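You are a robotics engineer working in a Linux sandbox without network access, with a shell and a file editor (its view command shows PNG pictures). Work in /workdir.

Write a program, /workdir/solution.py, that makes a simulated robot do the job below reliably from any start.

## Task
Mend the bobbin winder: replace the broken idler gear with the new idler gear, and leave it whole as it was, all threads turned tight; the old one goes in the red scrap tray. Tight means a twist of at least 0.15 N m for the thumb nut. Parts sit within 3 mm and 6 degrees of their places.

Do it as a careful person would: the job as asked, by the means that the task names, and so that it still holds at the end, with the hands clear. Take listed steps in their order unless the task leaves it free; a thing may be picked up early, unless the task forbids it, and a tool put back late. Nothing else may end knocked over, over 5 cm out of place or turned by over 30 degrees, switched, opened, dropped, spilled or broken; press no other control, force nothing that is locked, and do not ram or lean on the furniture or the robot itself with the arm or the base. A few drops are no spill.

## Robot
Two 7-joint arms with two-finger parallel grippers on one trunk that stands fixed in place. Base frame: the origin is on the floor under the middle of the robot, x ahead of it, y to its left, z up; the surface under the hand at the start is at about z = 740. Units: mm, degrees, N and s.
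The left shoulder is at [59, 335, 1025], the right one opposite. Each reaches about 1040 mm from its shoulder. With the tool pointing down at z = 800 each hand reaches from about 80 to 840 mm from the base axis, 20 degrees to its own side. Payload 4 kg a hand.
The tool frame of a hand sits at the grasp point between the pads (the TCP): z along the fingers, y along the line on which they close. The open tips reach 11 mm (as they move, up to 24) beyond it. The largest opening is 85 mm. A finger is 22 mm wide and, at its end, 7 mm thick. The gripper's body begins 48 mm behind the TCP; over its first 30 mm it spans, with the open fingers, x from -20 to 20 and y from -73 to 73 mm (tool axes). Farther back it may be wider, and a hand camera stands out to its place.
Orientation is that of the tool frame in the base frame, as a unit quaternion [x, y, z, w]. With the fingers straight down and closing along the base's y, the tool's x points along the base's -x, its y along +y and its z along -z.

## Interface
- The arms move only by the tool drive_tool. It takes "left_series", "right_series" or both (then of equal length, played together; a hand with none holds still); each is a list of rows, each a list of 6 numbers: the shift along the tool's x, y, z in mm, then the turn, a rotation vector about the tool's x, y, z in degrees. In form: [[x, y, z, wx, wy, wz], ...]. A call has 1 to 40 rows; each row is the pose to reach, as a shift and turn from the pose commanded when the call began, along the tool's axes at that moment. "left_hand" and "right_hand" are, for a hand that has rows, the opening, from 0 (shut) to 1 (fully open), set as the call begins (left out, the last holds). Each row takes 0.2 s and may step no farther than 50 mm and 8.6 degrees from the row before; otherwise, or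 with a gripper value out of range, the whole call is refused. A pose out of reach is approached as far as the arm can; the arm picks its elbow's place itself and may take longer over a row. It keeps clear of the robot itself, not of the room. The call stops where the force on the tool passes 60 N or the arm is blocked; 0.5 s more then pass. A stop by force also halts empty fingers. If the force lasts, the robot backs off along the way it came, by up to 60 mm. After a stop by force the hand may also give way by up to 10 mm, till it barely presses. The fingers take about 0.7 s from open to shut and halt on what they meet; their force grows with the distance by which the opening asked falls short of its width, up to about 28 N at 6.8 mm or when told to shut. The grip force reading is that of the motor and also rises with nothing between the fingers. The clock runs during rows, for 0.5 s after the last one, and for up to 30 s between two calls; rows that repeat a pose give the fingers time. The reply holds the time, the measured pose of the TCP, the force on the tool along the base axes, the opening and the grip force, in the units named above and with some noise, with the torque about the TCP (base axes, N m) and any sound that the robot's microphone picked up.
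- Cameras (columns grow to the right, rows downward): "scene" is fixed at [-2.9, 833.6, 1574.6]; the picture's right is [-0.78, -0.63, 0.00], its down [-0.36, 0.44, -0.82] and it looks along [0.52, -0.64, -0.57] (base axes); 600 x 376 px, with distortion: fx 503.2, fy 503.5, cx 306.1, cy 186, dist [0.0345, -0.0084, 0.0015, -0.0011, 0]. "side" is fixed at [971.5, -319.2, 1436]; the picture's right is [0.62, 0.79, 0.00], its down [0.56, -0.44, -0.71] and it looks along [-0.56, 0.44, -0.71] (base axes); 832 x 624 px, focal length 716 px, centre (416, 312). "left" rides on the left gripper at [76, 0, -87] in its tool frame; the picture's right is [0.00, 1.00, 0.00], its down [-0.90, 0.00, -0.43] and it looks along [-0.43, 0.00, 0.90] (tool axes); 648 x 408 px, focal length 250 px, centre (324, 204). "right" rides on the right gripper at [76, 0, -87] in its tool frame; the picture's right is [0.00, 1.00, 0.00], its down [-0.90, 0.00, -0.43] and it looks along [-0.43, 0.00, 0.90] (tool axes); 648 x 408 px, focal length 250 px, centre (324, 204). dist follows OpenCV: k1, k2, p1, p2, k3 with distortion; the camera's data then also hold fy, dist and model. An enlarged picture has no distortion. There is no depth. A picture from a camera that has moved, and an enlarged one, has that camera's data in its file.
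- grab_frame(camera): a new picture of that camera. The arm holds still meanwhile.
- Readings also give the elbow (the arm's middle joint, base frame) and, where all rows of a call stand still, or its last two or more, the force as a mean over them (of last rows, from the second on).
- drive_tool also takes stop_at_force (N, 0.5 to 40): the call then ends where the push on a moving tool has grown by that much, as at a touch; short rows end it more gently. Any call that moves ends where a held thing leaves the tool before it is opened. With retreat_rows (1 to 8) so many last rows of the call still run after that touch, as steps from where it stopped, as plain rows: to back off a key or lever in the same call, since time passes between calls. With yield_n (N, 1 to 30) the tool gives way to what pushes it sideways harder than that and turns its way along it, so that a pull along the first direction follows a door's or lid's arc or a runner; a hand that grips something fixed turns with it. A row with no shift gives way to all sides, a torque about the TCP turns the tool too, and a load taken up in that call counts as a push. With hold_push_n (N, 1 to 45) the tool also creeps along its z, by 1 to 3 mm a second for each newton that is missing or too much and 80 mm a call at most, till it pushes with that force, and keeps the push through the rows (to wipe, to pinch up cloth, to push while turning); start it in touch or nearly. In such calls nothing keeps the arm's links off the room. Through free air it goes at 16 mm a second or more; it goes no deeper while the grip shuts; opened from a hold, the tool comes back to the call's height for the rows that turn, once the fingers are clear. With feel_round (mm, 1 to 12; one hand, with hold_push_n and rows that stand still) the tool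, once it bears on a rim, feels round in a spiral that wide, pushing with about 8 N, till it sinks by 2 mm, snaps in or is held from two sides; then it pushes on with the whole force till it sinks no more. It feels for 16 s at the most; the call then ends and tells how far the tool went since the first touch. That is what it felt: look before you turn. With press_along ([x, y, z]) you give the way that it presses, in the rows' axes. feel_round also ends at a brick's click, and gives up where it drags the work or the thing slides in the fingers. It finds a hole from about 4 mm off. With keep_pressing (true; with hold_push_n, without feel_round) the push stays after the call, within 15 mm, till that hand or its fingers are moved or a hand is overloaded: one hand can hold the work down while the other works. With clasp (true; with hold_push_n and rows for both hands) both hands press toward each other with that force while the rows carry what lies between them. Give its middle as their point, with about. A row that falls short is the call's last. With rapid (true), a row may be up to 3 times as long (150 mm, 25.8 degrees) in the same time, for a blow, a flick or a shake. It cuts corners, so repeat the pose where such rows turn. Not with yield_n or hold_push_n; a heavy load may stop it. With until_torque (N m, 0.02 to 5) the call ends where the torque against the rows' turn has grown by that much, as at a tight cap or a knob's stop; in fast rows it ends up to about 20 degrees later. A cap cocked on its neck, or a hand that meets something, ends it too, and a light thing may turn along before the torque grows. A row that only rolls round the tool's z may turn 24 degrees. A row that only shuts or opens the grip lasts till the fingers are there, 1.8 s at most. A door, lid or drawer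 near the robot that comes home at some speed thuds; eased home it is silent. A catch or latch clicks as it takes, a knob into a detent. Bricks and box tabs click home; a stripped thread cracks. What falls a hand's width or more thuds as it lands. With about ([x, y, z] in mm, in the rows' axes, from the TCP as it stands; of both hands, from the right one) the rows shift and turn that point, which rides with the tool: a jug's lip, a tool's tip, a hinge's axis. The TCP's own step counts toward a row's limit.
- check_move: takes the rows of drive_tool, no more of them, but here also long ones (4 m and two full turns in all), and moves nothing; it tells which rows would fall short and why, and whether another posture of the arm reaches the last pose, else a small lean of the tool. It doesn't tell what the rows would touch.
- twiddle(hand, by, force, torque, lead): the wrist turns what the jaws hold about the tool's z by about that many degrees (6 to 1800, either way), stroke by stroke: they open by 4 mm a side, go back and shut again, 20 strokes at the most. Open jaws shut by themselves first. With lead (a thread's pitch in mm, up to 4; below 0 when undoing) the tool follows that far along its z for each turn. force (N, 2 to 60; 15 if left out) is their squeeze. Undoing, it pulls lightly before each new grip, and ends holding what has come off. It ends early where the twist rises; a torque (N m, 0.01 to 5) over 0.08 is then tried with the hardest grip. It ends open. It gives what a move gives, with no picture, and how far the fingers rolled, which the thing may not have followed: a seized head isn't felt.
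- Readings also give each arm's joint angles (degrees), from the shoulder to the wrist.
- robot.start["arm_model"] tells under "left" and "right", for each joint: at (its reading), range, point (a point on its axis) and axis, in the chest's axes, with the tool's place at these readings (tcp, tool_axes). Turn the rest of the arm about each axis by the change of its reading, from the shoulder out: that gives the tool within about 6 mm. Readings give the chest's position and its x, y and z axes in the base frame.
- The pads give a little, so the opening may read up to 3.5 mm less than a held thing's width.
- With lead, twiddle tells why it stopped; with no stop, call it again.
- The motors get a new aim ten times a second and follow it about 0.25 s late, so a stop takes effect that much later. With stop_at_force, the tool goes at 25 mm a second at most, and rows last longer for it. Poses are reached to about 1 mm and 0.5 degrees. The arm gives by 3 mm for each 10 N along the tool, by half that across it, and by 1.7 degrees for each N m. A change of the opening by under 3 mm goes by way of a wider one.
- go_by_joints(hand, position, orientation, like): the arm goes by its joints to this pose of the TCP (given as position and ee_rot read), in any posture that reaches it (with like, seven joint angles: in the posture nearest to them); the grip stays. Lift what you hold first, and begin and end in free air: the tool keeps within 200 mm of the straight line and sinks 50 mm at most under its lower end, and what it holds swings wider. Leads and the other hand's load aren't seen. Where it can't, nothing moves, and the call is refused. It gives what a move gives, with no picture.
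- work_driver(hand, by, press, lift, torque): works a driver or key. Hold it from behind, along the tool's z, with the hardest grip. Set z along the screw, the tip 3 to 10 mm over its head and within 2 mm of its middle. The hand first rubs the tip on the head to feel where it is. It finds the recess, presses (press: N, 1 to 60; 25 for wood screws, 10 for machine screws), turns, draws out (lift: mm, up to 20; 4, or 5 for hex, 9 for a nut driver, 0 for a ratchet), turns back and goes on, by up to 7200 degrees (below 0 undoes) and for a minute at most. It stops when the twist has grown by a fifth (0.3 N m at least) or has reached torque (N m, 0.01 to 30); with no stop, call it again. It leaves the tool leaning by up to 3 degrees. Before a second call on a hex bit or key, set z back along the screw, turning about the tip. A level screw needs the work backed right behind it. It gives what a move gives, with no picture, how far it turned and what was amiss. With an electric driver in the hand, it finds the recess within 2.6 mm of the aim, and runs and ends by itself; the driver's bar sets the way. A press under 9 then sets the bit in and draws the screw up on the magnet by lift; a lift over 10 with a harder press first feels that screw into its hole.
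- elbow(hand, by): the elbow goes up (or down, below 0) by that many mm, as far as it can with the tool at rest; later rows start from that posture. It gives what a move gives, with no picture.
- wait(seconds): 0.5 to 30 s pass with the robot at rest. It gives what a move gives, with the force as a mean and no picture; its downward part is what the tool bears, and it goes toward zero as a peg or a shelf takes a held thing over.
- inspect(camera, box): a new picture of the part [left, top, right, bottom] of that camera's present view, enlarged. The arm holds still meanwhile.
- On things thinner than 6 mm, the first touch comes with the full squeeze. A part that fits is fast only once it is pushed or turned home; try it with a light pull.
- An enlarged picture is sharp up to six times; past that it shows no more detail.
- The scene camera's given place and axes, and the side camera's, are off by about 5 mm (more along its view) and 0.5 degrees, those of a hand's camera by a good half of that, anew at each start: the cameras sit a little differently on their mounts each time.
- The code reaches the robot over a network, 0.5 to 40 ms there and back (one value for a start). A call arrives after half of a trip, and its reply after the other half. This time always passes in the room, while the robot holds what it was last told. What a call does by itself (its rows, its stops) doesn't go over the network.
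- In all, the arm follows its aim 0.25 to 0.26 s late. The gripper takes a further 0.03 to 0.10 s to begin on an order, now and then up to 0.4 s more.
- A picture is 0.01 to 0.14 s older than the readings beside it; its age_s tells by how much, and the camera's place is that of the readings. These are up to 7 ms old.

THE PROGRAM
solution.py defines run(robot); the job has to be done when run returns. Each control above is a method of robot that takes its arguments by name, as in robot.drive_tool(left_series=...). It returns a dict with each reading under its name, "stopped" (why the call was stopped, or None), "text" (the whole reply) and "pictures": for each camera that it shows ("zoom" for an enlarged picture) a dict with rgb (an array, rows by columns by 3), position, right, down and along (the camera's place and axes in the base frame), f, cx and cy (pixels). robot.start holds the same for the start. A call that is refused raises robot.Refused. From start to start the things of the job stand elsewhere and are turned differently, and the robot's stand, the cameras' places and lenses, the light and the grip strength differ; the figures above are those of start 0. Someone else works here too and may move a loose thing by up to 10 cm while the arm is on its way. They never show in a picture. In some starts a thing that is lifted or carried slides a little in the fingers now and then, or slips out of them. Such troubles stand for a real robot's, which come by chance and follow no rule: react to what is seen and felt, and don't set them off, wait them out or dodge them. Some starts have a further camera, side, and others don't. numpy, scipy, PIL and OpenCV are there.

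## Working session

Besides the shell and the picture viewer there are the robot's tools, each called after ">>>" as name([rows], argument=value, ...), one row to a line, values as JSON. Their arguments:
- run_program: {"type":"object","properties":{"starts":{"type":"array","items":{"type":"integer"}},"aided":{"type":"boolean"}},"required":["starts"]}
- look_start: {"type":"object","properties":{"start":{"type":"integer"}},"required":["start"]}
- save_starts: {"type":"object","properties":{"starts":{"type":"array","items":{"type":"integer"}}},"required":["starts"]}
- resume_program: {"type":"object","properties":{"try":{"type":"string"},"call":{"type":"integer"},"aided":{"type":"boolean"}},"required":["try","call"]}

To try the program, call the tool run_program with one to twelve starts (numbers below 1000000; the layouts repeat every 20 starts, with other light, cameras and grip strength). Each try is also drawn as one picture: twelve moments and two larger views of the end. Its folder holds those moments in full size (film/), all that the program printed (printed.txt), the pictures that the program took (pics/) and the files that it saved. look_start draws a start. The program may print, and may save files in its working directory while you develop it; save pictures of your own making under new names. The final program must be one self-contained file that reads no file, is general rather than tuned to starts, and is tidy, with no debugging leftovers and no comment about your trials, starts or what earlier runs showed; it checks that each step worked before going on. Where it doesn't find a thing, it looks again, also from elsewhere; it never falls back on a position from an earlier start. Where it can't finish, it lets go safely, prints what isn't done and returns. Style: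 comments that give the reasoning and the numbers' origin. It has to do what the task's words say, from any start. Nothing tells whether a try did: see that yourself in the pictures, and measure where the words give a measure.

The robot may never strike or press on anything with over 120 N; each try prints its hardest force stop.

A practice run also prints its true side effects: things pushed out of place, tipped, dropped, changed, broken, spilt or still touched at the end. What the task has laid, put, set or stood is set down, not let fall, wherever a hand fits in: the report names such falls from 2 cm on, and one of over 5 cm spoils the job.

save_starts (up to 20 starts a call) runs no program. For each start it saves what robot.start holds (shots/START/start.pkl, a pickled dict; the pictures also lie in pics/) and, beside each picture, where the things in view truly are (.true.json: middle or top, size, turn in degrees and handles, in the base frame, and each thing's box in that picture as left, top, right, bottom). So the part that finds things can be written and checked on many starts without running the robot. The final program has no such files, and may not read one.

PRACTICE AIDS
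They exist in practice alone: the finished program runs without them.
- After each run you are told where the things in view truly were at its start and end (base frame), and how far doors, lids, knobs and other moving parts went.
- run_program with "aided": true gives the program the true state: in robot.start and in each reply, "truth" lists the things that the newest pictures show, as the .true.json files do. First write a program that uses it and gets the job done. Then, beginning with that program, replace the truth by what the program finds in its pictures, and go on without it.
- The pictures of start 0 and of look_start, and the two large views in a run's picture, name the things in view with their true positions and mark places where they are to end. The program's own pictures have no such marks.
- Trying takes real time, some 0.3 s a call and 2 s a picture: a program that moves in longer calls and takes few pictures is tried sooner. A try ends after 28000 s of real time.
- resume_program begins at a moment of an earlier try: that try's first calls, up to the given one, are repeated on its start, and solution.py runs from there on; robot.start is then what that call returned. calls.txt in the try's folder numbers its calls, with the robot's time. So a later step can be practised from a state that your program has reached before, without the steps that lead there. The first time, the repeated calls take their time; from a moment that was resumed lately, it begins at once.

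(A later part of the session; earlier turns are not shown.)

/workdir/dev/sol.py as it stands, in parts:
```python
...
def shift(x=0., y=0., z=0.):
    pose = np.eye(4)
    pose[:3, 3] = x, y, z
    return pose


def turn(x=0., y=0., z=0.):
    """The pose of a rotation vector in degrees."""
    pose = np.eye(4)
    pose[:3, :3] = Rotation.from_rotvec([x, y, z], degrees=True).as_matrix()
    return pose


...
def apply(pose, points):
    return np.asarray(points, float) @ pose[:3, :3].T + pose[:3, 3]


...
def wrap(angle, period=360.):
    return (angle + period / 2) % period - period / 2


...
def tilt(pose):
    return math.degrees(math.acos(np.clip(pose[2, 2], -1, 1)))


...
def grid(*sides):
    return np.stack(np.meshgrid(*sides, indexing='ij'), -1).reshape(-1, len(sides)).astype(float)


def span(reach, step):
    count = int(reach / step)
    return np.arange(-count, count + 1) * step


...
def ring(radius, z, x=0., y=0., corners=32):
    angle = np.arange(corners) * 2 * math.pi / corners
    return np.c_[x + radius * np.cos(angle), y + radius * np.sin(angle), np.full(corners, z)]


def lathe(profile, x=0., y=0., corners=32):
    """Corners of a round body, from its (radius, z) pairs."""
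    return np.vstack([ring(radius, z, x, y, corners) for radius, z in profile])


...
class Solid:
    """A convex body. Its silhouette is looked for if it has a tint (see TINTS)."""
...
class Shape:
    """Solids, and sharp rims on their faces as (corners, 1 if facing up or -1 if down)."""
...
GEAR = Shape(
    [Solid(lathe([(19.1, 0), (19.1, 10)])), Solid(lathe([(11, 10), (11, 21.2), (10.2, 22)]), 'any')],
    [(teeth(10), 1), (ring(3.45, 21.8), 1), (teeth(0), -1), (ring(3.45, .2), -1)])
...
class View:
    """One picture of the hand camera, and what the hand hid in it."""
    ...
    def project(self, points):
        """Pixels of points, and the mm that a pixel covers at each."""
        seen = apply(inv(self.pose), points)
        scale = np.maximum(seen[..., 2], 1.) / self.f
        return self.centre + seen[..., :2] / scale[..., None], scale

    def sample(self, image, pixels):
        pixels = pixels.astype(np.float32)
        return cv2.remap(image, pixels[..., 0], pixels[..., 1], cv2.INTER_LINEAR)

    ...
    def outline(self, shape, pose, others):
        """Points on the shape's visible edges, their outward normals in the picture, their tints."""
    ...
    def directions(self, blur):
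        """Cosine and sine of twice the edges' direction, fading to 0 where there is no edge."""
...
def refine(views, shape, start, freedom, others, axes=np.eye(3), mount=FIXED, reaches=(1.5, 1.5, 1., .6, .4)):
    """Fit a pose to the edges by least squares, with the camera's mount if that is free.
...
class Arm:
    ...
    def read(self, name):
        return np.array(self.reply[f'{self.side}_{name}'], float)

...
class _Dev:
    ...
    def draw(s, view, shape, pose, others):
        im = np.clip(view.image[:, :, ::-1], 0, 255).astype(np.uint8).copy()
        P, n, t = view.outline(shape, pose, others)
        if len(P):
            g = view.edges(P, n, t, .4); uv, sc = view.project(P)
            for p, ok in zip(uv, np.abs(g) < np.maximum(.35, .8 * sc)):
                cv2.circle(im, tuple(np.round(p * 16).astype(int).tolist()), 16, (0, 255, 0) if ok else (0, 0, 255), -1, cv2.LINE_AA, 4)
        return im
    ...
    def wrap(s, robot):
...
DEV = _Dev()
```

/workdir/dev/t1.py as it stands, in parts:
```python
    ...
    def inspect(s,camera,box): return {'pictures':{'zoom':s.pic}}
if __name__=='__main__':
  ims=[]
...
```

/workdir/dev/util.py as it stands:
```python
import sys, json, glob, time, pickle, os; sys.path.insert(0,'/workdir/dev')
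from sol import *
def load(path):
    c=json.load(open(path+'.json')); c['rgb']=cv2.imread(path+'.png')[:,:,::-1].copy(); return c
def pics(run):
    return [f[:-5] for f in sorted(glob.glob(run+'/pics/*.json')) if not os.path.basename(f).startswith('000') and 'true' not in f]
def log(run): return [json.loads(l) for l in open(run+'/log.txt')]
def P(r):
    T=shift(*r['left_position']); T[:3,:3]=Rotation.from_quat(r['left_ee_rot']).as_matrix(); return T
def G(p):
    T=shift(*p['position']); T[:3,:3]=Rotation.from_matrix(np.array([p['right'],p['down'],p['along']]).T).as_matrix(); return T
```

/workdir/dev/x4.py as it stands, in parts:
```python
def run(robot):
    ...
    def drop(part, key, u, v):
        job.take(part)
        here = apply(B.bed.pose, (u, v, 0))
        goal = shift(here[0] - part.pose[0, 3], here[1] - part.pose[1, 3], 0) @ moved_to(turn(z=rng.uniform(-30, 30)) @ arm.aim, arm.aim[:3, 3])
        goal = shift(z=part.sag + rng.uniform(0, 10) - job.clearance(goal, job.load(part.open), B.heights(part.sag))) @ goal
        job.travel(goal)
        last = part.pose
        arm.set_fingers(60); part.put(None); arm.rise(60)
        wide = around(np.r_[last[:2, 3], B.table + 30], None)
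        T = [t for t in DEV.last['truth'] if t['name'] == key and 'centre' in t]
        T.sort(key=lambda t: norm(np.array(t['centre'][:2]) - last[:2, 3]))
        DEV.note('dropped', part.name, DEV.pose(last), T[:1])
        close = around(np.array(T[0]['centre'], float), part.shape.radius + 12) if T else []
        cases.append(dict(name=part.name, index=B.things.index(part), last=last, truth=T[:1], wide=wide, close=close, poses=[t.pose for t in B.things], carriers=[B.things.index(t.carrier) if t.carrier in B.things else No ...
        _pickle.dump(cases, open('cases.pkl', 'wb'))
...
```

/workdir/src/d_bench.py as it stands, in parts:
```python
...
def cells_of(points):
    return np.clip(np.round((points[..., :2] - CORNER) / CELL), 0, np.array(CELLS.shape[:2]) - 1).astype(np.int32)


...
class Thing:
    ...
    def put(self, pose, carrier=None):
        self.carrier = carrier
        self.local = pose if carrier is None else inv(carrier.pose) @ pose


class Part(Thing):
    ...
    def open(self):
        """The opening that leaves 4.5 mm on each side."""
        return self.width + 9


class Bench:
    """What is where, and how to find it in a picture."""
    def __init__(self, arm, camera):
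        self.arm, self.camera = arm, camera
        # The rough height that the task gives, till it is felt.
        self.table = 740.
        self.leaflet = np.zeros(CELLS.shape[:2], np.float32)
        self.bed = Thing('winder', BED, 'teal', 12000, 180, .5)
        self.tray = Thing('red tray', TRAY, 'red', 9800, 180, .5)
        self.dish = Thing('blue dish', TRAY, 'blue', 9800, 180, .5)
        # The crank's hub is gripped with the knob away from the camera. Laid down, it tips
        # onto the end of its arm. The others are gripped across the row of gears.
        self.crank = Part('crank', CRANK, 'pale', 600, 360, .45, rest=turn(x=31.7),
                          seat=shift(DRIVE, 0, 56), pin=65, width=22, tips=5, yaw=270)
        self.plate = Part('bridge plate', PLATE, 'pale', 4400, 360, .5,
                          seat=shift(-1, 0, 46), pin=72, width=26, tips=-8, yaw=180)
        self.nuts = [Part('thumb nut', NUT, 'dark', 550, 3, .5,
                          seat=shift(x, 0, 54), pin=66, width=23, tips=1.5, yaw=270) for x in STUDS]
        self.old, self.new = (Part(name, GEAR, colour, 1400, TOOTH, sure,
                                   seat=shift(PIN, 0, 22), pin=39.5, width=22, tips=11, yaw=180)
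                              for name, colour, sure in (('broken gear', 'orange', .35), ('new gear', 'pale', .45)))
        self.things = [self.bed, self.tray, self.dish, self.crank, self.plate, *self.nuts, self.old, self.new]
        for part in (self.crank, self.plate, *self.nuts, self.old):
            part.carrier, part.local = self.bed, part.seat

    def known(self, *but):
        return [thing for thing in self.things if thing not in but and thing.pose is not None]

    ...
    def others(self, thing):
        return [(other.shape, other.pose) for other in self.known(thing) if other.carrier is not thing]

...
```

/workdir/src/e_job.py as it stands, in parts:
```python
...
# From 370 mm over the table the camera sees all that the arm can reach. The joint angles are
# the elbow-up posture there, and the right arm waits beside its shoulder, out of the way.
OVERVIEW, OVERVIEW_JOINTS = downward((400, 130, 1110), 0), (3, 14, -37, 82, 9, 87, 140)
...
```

View /tmp/m.jpg

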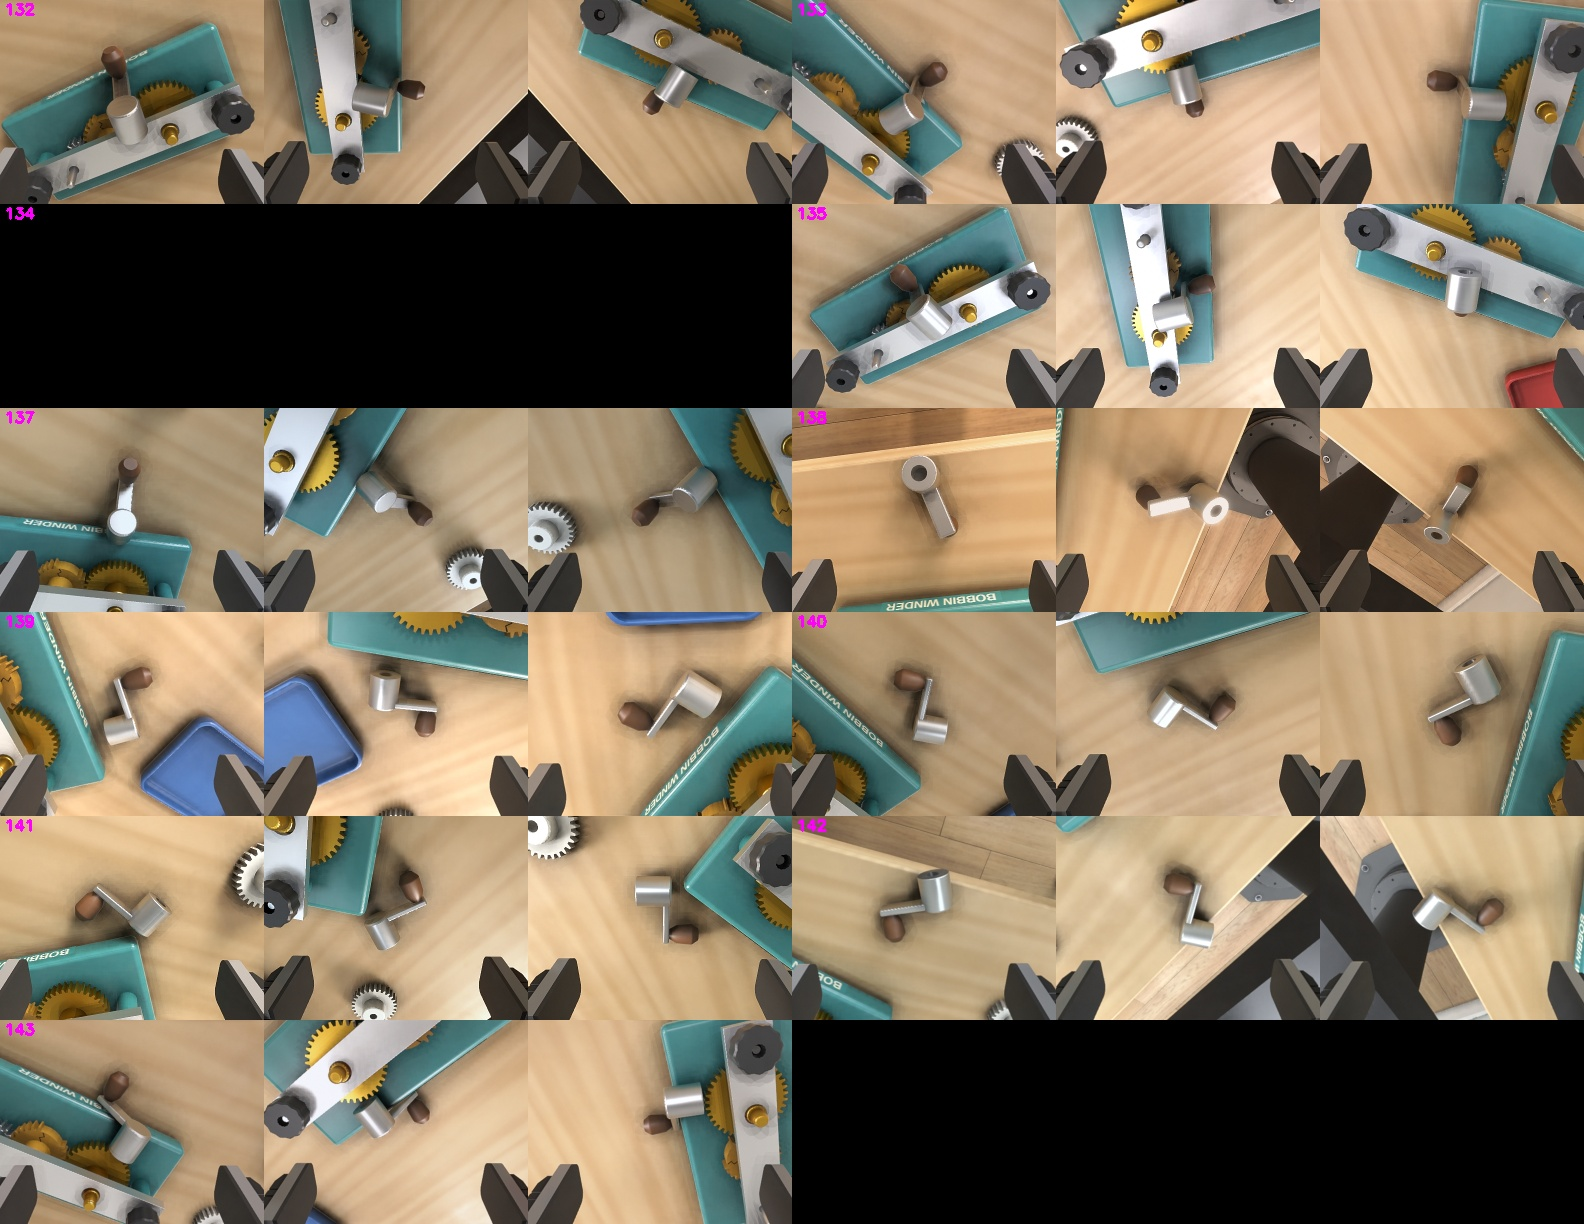

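```bash
cd /workdir && cat > dev/cases.py <<'EOF'
import sys; sys.path.insert(0,'/workdir/dev')
from util import *
class Cam: pass
def restore(run, c):
    cam=Cam(); cam.error=c['error'].copy(); cam.gains=c['gains']
    arm=Cam(); arm.pose=np.eye(4); arm.shoulder=c.get('shoulder')
    B=Bench(arm,cam); B.table=c['table']; B.leaflet=c['leaflet'].astype(np.float32)
    for t,p in zip(B.things,c['poses']): t.carrier=None; t.local=p
    for t,p,k in zip(B.things,c['poses'],c['carriers']):
        if k is not None and p is not None: t.put(p,B.things[k])
    p=pics(run)
    mk=lambda ks:[View(load(p[k-1]),cam,85) for k in ks]
    return B,B.things[c['index']],mk(c['wide']),mk(c['close'])
def allcases(*prefixes):
    for prefix in prefixes:
      for run in sorted(glob.glob(f'/workdir/runs/{prefix}*')):
        try: cases=pickle.load(open(run+'/cases.pkl','rb'))
        except OSError: continue
        for i,c in enumerate(cases): yield run,i,c
EOF
cat > /tmp/q.py <<'EOF'
import sys; sys.path.insert(0,'/workdir/dev')
from cases import *
ims=[]
for run,i,c in allcases('016'):
    if i or not c['close']: continue
    B,part,wide,close=restore(run,c)
    v=close[0]
    hue,s,b=cv2.split(cv2.cvtColor(v.image,cv2.COLOR_RGB2HSV)); b=b/np.percentile(b,70)
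    m=(abs(wrap(hue-14))<16)&(s>.25)&(b<.62)&(b>.1)
    if m.any(): print(run[-3:], m.sum(), [np.percentile(x[m],[5,50,95]).round(2) for x in (wrap(hue),s,b)])
    for v in (close[0],wide[1]):
        hue,s,b=cv2.split(cv2.cvtColor(v.image,cv2.COLOR_RGB2HSV)); b=b/np.percentile(b,70)
        m=(abs(wrap(hue-10))<15)&(s>.25)&(b<.7)&(b>.1)
        im=np.clip(v.image[:,:,::-1],0,255).astype(np.uint8); im[m]=(255,0,255)
        ims.append(cv2.resize(im,(405,255)))
while len(ims)%4: ims.append(ims[0]*0)
cv2.imwrite('/tmp/m.jpg',np.vstack([np.hstack(ims[i:i+4]) for i in range(0,len(ims),4)]))
EOF
python3 /tmp/q.py; nproc
```

```text
132 2241 [array([ 2.55, 23.29, 29.13]), array([0.26, 0.39, 0.51]), array([0.2 , 0.41, 0.58])]
133 2166 [array([21.57, 25.52, 29.53]), array([0.29, 0.42, 0.53]), array([0.15, 0.35, 0.57])]
135 3909 [array([ 2.77, 22.05, 29.46]), array([0.32, 0.43, 0.67]), array([0.27, 0.51, 0.61])]
137 1260 [array([19.24, 23.42, 29.5 ]), array([0.26, 0.38, 0.49]), array([0.34, 0.4 , 0.59])]
138 2645 [array([26.31, 28.37, 29.82]), array([0.32, 0.43, 0.52]), array([0.38, 0.59, 0.62])]
139 3863 [array([21.25, 26.05, 29.86]), array([0.26, 0.35, 0.47]), array([0.24, 0.47, 0.6 ])]
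140 1836 [array([21.71, 24.69, 29.77]), array([0.28, 0.44, 0.52]), array([0.27, 0.46, 0.6 ])]
141 1330 [array([22.03, 24.86, 29.49]), array([0.29, 0.46, 0.56]), array([0.3 , 0.46, 0.61])]
142 3971 [array([20.82, 27.73, 29.39]), array([0.32, 0.4 , 0.49]), array([0.38, 0.59, 0.62])]
143 2416 [array([21.74, 24.62, 29.62]), array([0.28, 0.44, 0.51]), array([0.22, 0.4 , 0.58])]
2
```

View /tmp/m.jpg

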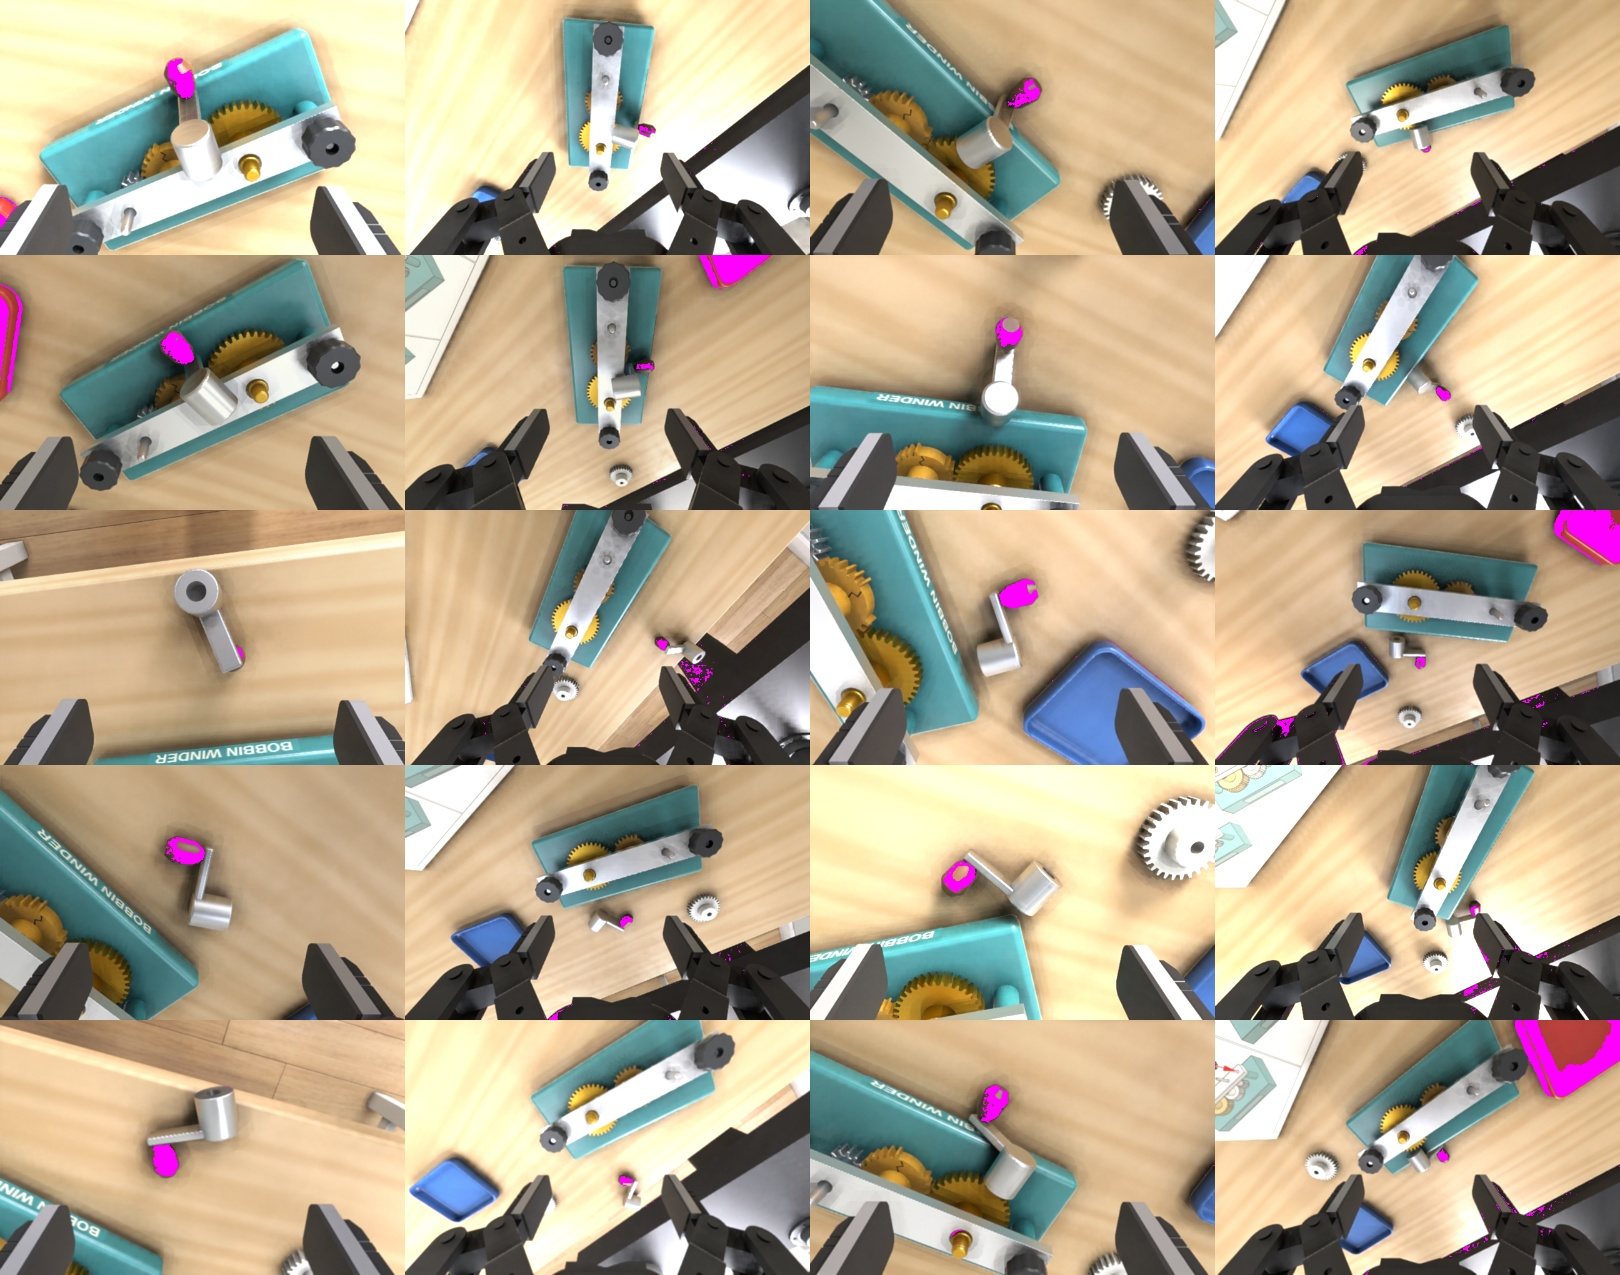

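```bash
cd /workdir && cat > dev/t8.py <<'EOF'
import sys; sys.path.insert(0,'/workdir/dev')
from cases import *
from scipy.ndimage import gaussian_filter, maximum_filter
def colour(view,name):
    if name!='brown': return view.colour(name)
    hue, strong, bright = cv2.split(cv2.cvtColor(view.image, cv2.COLOR_RGB2HSV)); bright = bright / np.percentile(bright, 70)
    return (hue>13)&(hue<27)&(strong>.25)&(bright>.15)&(bright<.75)
def cover(view, bodies):
    mask=np.zeros(view.image.shape[:2],np.uint8)
    for pose, solid in bodies:
        pixels = np.clip(view.project(apply(pose, solid.points))[0], -9999, 9999)
        hull = cv2.convexHull(pixels.round().astype(np.int32))
        cv2.fillConvexPoly(mask, hull, 1); cv2.polylines(mask, [hull], True, 1, 5)
    return mask
MARK={'crank':('brown',(0,-36,36),8),'thumb nut':('dark',(0,0,9),11),'new gear':('pale',(0,0,8),16),'broken gear':('orange',(0,0,8),16),'bridge plate':('pale',(0,0,4),30)}
def marks(B,part,views,near):
    name,_,r=MARK[part.name]
    step=3.
    sides=span(240,step)+near[0],span(240,step)+near[1],np.arange(-18,100,step)+B.table
    cells=grid(*sides).reshape(len(sides[0]),-1,3)
    seen=[]
    for view in views:
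        mask=colour(view,name)*(1.-cover(view,[(view.tool,s) for s in view.hand.solids]))
        if name!='brown': mask*=1-.6*cover(view,[(o.pose,s) for o in B.known(part) for s in o.shape.solids[not isinstance(o,Part):]])
        seen.append(view.sample(mask.astype(np.float32),np.clip(view.project(cells)[0],-9,9999)))
    seen=np.sort(seen,0)
    vol=(.7*seen[-2]+.3*seen[0]).reshape([len(s) for s in sides])
    resp=gaussian_filter(vol,.6*r/step)-gaussian_filter(vol,1.5*r/step)
    cells=cells.reshape(*vol.shape,3)
    peak=(resp==maximum_filter(resp,int(2*r/step)+1))&(resp>.03)&(cells[...,2]>B.table)&(cells[...,2]<B.table+85)
    peak&=B.leaflet[tuple(np.moveaxis(cells_of(cells),-1,0))]<20
    order=np.argsort(-resp[peak])
    return cells[peak][order],resp[peak][order]
if __name__=='__main__':
  for run,i,c in allcases(*sys.argv[1:]):
    B,part,wide,close=restore(run,c)
    if len(wide)<2: continue
    t=time.time(); P_,R=marks(B,part,wide,c['last'][:3,3])
    T=np.array(c['truth'][0]['centre'])
    print(run[-3:],part.name,len(wide),'%.1fs'%(time.time()-t),[(round(float(r),2),int(norm(p-T))) for p,r in zip(P_[:5],R)])
EOF
python3 dev/t8.py 016
```

```text
132 crank 3 0.6s [(0.32, 24)]
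132 new gear 3 0.6s [(0.56, 6), (0.46, 130), (0.41, 140), (0.31, 227), (0.28, 130)]
133 crank 3 0.6s [(0.37, 20), (0.06, 232), (0.06, 199)]
133 new gear 3 0.7s [(0.57, 4), (0.29, 259), (0.18, 103), (0.18, 86), (0.14, 90)]
134 crank 3 0.6s [(0.56, 22), (0.21, 227)]
134 new gear 3 0.6s [(0.56, 10), (0.36, 212), (0.19, 66), (0.06, 107)]
135 crank 3 0.5s [(0.28, 23), (0.07, 132), (0.07, 167), (0.06, 185)]
137 crank 3 0.6s [(0.55, 24), (0.05, 182), (0.05, 206), (0.04, 187)]
137 new gear 3 1.0s [(0.5, 8), (0.4, 94), (0.32, 125), (0.32, 134), (0.18, 76)]
138 crank 3 0.5s [(0.48, 25), (0.05, 282), (0.04, 37), (0.03, 233)]
138 new gear 3 0.8s [(0.47, 4), (0.45, 151), (0.35, 183), (0.18, 95), (0.16, 132)]
139 crank 3 0.5s [(0.56, 22), (0.12, 228), (0.06, 158), (0.04, 192), (0.03, 209)]
139 new gear 3 1.1s [(0.35, 342), (0.35, 327), (0.26, 175), (0.2, 11), (0.19, 168)]
140 crank 3 0.6s [(0.53, 21)]
140 new gear 3 1.0s [(0.57, 7), (0.43, 110), (0.43, 70), (0.3, 185), (0.22, 233)]
141 crank 3 0.5s [(0.32, 24), (0.25, 157), (0.16, 150), (0.07, 100)]
141 new gear 3 1.1s [(0.56, 3), (0.44, 140), (0.44, 118), (0.33, 205), (0.32, 240)]
142 crank 3 0.5s [(0.55, 22), (0.06, 70)]
142 new gear 3 1.0s [(0.38, 754), (0.36, 690), (0.32, 749), (0.2, 773), (0.2, 783)]
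143 crank 3 0.6s [(0.52, 20), (0.2, 226), (0.14, 213), (0.1, 186), (0.09, 160)]
143 new gear 3 0.7s [(0.53, 4), (0.38, 60), (0.32, 199), (0.31, 92), (0.29, 373)]
```

```bash
cd /workdir && cat > dev/t9.py <<'EOF'
import sys; sys.path.insert(0,'/workdir/dev')
from t8 import *
ROUGH_GEAR=Shape([Solid(lathe([(21.5,0),(21.5,10)]),'any'),GEAR.solids[1]],[(ring(21.5,10),1),(ring(21.5,0),-1),(ring(10.6,21.6),1)])
def votes(views, shape, pose, shifts, others):
    total=np.zeros(len(shifts))
    for view in views:
        points, normals, _ = view.outline(shape, pose, others)
        if len(points) < 12: continue
        every = len(points) // 100 + 1
        points, (across, down) = points[::every], normals[::every].T
        pixels, scale = view.project(points + shifts[:, None])
        gap = norm(shifts[1] - shifts[0])
        field = view.sample(view.directions(max(1, round(.6 * gap / scale[0].mean()))), pixels)
        total += (field[..., 0] * (across ** 2 - down ** 2) + field[..., 1] * 2 * across * down).mean(1)
    return total.max()/len(views), shift(*shifts[total.argmax()]) @ pose
def hunt(views, part, place, others, log=None):
    mark=np.array(MARK[part.name][1],float)
    rough=ROUGH_GEAR if part.shape is GEAR else part.shape
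    rng=np.random.default_rng(0)
    n=150 if part.round else 1200
    poses=[shift(*place)@turn(*v)@shift(*-mark) for v in Rotation.random(n,random_state=0).as_rotvec(degrees=True)]
    for gap,reach,keep,spread in ((3,2 if part.round else 1,24,7),(1.6,1,10,3),(1,1,6,0)):
        shifts=grid(*[span(gap*reach+.01,gap)]*3)
        found=sorted((votes(views,rough,p,shifts,[]) for p in poses),key=lambda v:-v[0])
        best=[]
        for m,p in found:
            if len(best)<keep and all(norm(apply(p,ref)-apply(q,ref),axis=1).max()>2*gap for _,q in best for ref in [np.array([[0,0,0],[0,0,22],mark])]): best.append((m,p))
        if log is not None: log.append([round(m,2) for m,_ in best[:4]])
        poses=[p@shift(*part.shape.middle)@turn(*rng.normal(0,spread,3)*(k>0))@shift(*-part.shape.middle) for _,p in best for k in range(10 if spread else 1)]
    free=(3,3,3,8,8,8)
    fits=[refine(views,rough,p,free,others,reaches=(3,2,1.5,1,.6,.4)) for p in poses]
    if rough is not part.shape:
        fits=[refine(views,part.shape,p@turn(z=a),free,others) for p,_ in sorted(fits,key=lambda f:-f[1])[:3] for a in (0,3.2,6.4,9.6)]
    fits.sort(key=lambda f:-f[1])
    return fits
if __name__=='__main__':
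  ims=[]
  for run,i,c in allcases(sys.argv[1]):
    B,part,wide,close=restore(run,c)
    if len(close)<2 or (len(sys.argv)>2 and sys.argv[2] not in part.name): continue
    P_,R=marks(B,part,wide,c['last'][:3,3]); T=np.array(c['truth'][0]['centre'])
    d=norm(P_-T,axis=1)
    if d.min()>35: continue
    t=time.time(); lg=[]
    fits=hunt(close,part,P_[np.flatnonzero(d<35)[0]],B.others(part),lg); p,s=fits[0]
    print(run[-3:],part.name,len(close),'%.1fs'%(time.time()-t),'err',(apply(p,part.shape.middle)-T).round(1),'tilt',round(tilt(p)),c['truth'][0]['tilt'],[(round(s,2),round(tilt(p))) for p,s in fits[:5]],lg[0],lg[-1],flush=True)
    ims.append(np.hstack([cv2.resize(DEV.draw(v,part.shape,p,B.others(part))[50:-50,150:-150],(264,234)) for v in (close*2)[:3]]))
  if len(ims)%2: ims.append(ims[0]*0)
  cv2.imwrite('/tmp/m_%s.jpg'%(sys.argv[2] if len(sys.argv)>2 else ''),np.vstack([np.hstack(ims[i:i+2]) for i in range(0,len(ims),2)]))
EOF
export OMP_NUM_THREADS=1 OPENBLAS_NUM_THREADS=1; python3 dev/t9.py 016 crank > /tmp/a.txt 2>&1 & python3 dev/t9.py 016 gear > /tmp/b.txt 2>&1; wait; sed 's/np.float64//g' /tmp/a.txt /tmp/b.txt
```

```text
132 crank 3 16.2s err [-0.5 -0.1 -0.9] tilt 78 77 [((0.72), 78), ((0.72), 78), ((0.72), 78), ((0.71), 78), ((0.59), 78)] [(0.42), (0.31), (0.31), (0.3)] [(0.56), (0.5), (0.5), (0.46)]
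133 crank 3 15.0s err [ 0.2  0.7 -0.3] tilt 78 77 [((0.72), 78), ((0.72), 78), ((0.72), 78), ((0.72), 78), ((0.72), 78)] [(0.51), (0.35), (0.35), (0.32)] [(0.63), (0.53), (0.5), (0.48)]
135 crank 3 15.8s err [0.2 0.3 0.7] tilt 89 88 [((0.71), 89), ((0.7), 89), ((0.7), 89), ((0.7), 89), ((0.7), 89)] [(0.39), (0.35), (0.29), (0.27)] [(0.55), (0.53), (0.48), (0.45)]
137 crank 3 16.0s err [ 0.3 -0.2 -0.2] tilt 47 47 [((0.69), 47), ((0.69), 47), ((0.69), 47), ((0.69), 47), ((0.69), 47)] [(0.48), (0.41), (0.41), (0.38)] [(0.66), (0.58), (0.56), (0.56)]
138 crank 3 17.8s err [-0.1 -0.8 -0.1] tilt 152 152 [((0.54), 152), ((0.52), 152), ((0.47), 154), ((0.45), 154), ((0.35), 156)] [(0.42), (0.4), (0.38), (0.37)] [(0.39), (0.37), (0.37), (0.37)]
139 crank 3 20.1s err [ 0.5 -0.8  0.4] tilt 93 90 [((0.56), 93), ((0.53), 93), ((0.53), 103), ((0.51), 93), ((0.5), 102)] [(0.58), (0.49), (0.48), (0.47)] [(0.64), (0.64), (0.6), (0.6)]
140 crank 3 17.8s err [0.1 0.3 0.7] tilt 88 90 [((0.69), 88), ((0.68), 88), ((0.67), 88), ((0.67), 88), ((0.57), 94)] [(0.49), (0.47), (0.47), (0.46)] [(0.64), (0.61), (0.54), (0.53)]
141 crank 3 16.1s err [ 0.8 -1.   0.1] tilt 91 90 [((0.79), 91), ((0.77), 91), ((0.77), 91), ((0.77), 91), ((0.76), 91)] [(0.49), (0.46), (0.45), (0.4)] [(0.66), (0.64), (0.61), (0.6)]
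142 crank 3 13.5s err [-0.8  0.2 -0.2] tilt 93 90 [((0.48), 93), ((0.46), 93), ((0.46), 93), ((0.46), 93), ((0.43), 92)] [(0.54), (0.47), (0.47), (0.43)] [(0.57), (0.55), (0.53), (0.53)]
143 crank 3 12.6s err [ 0.7  0.3 -0.1] tilt 91 90 [((0.59), 91), ((0.59), 91), ((0.58), 91), ((0.58), 91), ((0.58), 91)] [(0.43), (0.42), (0.4), (0.38)] [(0.67), (0.58), (0.51), (0.51)]
132 new gear 3 8.3s err [ 0.1 -0.6 -0.2] tilt 0 0 [((0.83), 0), ((0.83), 0), ((0.83), 0), ((0.83), 0), ((0.52), 1)] [(0.89), (0.87), (0.85), (0.84)] [(0.33), (0.33), (0.33), (0.32)]
133 new gear 3 7.0s err [ 0.2 -0.1  0.1] tilt 49 49 [((0.96), 49), ((0.96), 49), ((0.96), 49), ((0.95), 49), ((0.95), 49)] [(0.71), (0.7), (0.64), (0.6)] [(0.38), (0.37), (0.35), (0.34)]
134 new gear 3 10.9s err [-0.6  0.2 -0.7] tilt 0 0 [((0.95), 0), ((0.94), 0), ((0.94), 0), ((0.94), 0), ((0.94), 0)] [(0.76), (0.76), (0.74), (0.73)] [(0.37), (0.37), (0.34), (0.34)]
137 new gear 3 8.5s err [0.5 0.5 0.6] tilt 0 0 [((0.91), 0), ((0.91), 0), ((0.54), 1), ((0.54), 1), ((0.48), 16)] [(0.82), (0.8), (0.78), (0.76)] [(0.35), (0.34), (0.32), (0.32)]
138 new gear 3 8.8s err [-0.2 -0.6  0.6] tilt 126 127 [((0.65), 126), ((0.59), 126), ((0.49), 126), ((0.46), 125), ((0.41), 161)] [(0.75), (0.69), (0.64), (0.61)] [(0.38), (0.37), (0.34), (0.34)]
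139 new gear 3 7.8s err [ 0.1 -0.3  0.7] tilt 131 131 [((0.89), 131), ((0.89), 131), ((0.48), 130), ((0.47), 130), ((0.46), 143)] [(0.83), (0.68), (0.6), (0.57)] [(0.3), (0.26), (0.24), (0.24)]
140 new gear 3 9.0s err [-0.2  0.5  0.7] tilt 166 180 [((0.3), 166), ((0.26), 158), ((0.25), 164), ((0.25), 156), ((0.24), 156)] [(0.92), (0.88), (0.84), (0.83)] [(0.14), (0.14), (0.13), (0.12)]
141 new gear 3 7.8s err [ 2.7 -0.6  1. ] tilt 19 0 [((0.48), 19), ((0.48), 17), ((0.47), 20), ((0.46), 17), ((0.46), 15)] [(0.86), (0.86), (0.83), (0.8)] [(0.43), (0.42), (0.41), (0.4)]
143 new gear 3 9.6s err [ 0.7 -0.2  0.8] tilt 0 0 [((0.91), 0), ((0.9), 0), ((0.9), 0), ((0.89), 0), ((0.49), 13)] [(0.86), (0.84), (0.84), (0.81)] [(0.37), (0.36), (0.34), (0.34)]
```

```bash
cd /workdir && python3 - <<'EOF'
s=open('dev/t9.py').read()
s=s.replace("        gap = norm(shifts[1] - shifts[0])\n","        gap = 3\n")
a=s.index("    for gap,reach,keep,spread in"); b=s.index("        shifts=grid")
s=s[:a]+"    for gap,reach,keep,spread in ((3,2 if part.round else 1,16,7),(1.5,1,6,3),(.7,1,4,0)):\n"+s[b:]
a=s.index("    fits=[refine(views,rough"); b=s.index("    fits.sort")
s=s[:a]+"    fits=[refine(views,part.shape,p@turn(z=a),free,others,reaches=(2,1.5,1.5,1,.6,.4)) for p in poses for a in ((0,3.2,6.4,9.6) if part.shape is GEAR else (0,))]\n"+s[b:]
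open('dev/t9.py','w').write(s)
EOF
export OMP_NUM_THREADS=1 OPENBLAS_NUM_THREADS=1; python3 dev/t9.py 016 crank > /tmp/a.txt 2>&1 & python3 dev/t9.py 016 gear > /tmp/b.txt 2>&1; wait; sed 's/np.float64//g' /tmp/a.txt /tmp/b.txt | tr -d '()'
```

```text
132 crank 3 11.6s err [-0.5 -0.1 -0.9] tilt 78 77 [0.72, 78, 0.72, 78, 0.68, 78, 0.55, 78] [0.42, 0.31, 0.31, 0.3] [0.54, 0.53, 0.51, 0.51]
133 crank 3 11.3s err [ 0.2  0.7 -0.3] tilt 78 77 [0.72, 78, 0.72, 78, 0.72, 78, 0.72, 78] [0.51, 0.35, 0.35, 0.32] [0.57, 0.56, 0.53, 0.53]
135 crank 3 8.2s err [0.2 0.3 0.7] tilt 89 88 [0.7, 89, 0.7, 89, 0.69, 89, 0.68, 89] [0.39, 0.35, 0.29, 0.27] [0.49, 0.48, 0.48, 0.48]
137 crank 3 10.1s err [ 0.3 -0.2 -0.2] tilt 47 47 [0.69, 47, 0.69, 47, 0.69, 47, 0.65, 47] [0.48, 0.41, 0.41, 0.38] [0.59, 0.57, 0.57, 0.56]
138 crank 3 8.5s err [  5.4  -4.4 -19.7] tilt 11 152 [0.26, 11, 0.25, 11, 0.25, 4, 0.21, 14] [0.42, 0.4, 0.38, 0.37] [0.48, 0.47, 0.47, 0.46]
139 crank 3 10.4s err [ 0.6 -0.9  0.5] tilt 94 90 [0.54, 94, 0.52, 93, 0.52, 93, 0.51, 102] [0.58, 0.49, 0.48, 0.47] [0.69, 0.64, 0.64, 0.63]
140 crank 3 8.9s err [0.1 0.3 0.7] tilt 88 90 [0.68, 88, 0.62, 93, 0.6, 94, 0.46, 99] [0.49, 0.47, 0.47, 0.46] [0.65, 0.63, 0.62, 0.62]
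141 crank 3 10.4s err [ 0.8 -0.9  0.2] tilt 91 90 [0.71, 91, 0.7, 91, 0.64, 91, 0.57, 94] [0.49, 0.46, 0.45, 0.4] [0.6, 0.58, 0.58, 0.58]
142 crank 3 11.3s err [ 1.  -3.3  1.6] tilt 98 90 [0.32, 98, 0.31, 93, 0.31, 104, 0.27, 96] [0.54, 0.47, 0.47, 0.43] [0.59, 0.57, 0.56, 0.56]
143 crank 3 10.8s err [ 0.7  0.3 -0.1] tilt 91 90 [0.59, 91, 0.59, 91, 0.58, 91, 0.58, 91] [0.43, 0.42, 0.4, 0.38] [0.59, 0.56, 0.56, 0.55]
132 new gear 3 5.3s err [  0.1  -0.6 -12.2] tilt 180 0 [0.83, 180, 0.83, 180, 0.82, 180, 0.82, 180, 0.46, 172] [0.89, 0.87, 0.85, 0.84] [0.92, 0.92, 0.92, 0.92]
133 new gear 3 5.7s err [ 0.2 -0.1  0.1] tilt 49 49 [0.96, 49, 0.96, 49, 0.96, 49, 0.96, 49, 0.96, 49] [0.71, 0.7, 0.64, 0.6] [0.79, 0.78, 0.78, 0.75]
134 new gear 3 5.6s err [ -0.6   0.2 -12.7] tilt 180 0 [0.89, 180, 0.88, 180, 0.88, 180, 0.87, 180, 0.6, 177] [0.76, 0.76, 0.74, 0.73] [0.79, 0.79, 0.79, 0.79]
137 new gear 3 5.2s err [0.5 0.5 0.6] tilt 0 0 [0.91, 0, 0.91, 0, 0.9, 0, 0.9, 180, 0.9, 180] [0.82, 0.8, 0.78, 0.76] [0.86, 0.85, 0.85, 0.85]
138 new gear 3 6.3s err [-0.2 -0.6  0.6] tilt 126 127 [0.69, 126, 0.66, 126, 0.66, 126, 0.66, 126, 0.66, 126] [0.75, 0.69, 0.64, 0.61] [0.89, 0.86, 0.84, 0.84]
139 new gear 3 4.3s err [ 0.2 -0.3  0.7] tilt 131 131 [0.9, 131, 0.9, 131, 0.9, 131, 0.9, 131, 0.9, 131] [0.83, 0.68, 0.6, 0.57] [0.85, 0.83, 0.82, 0.77]
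140 new gear 3 5.2s err [-0.1  0.7  0.8] tilt 180 180 [0.94, 180, 0.94, 180, 0.94, 180, 0.93, 180, 0.93, 180] [0.92, 0.88, 0.84, 0.83] [0.93, 0.93, 0.93, 0.93]
141 new gear 3 4.8s err [ 0.6 -0.3  0.5] tilt 0 0 [0.92, 0, 0.91, 0, 0.87, 180, 0.86, 180, 0.86, 180] [0.86, 0.86, 0.83, 0.8] [0.88, 0.88, 0.88, 0.88]
143 new gear 3 3.5s err [  0.7  -0.2 -11.2] tilt 180 0 [0.91, 180, 0.91, 180, 0.91, 180, 0.9, 180, 0.87, 180] [0.86, 0.84, 0.84, 0.81] [0.89, 0.88, 0.88, 0.88]
```

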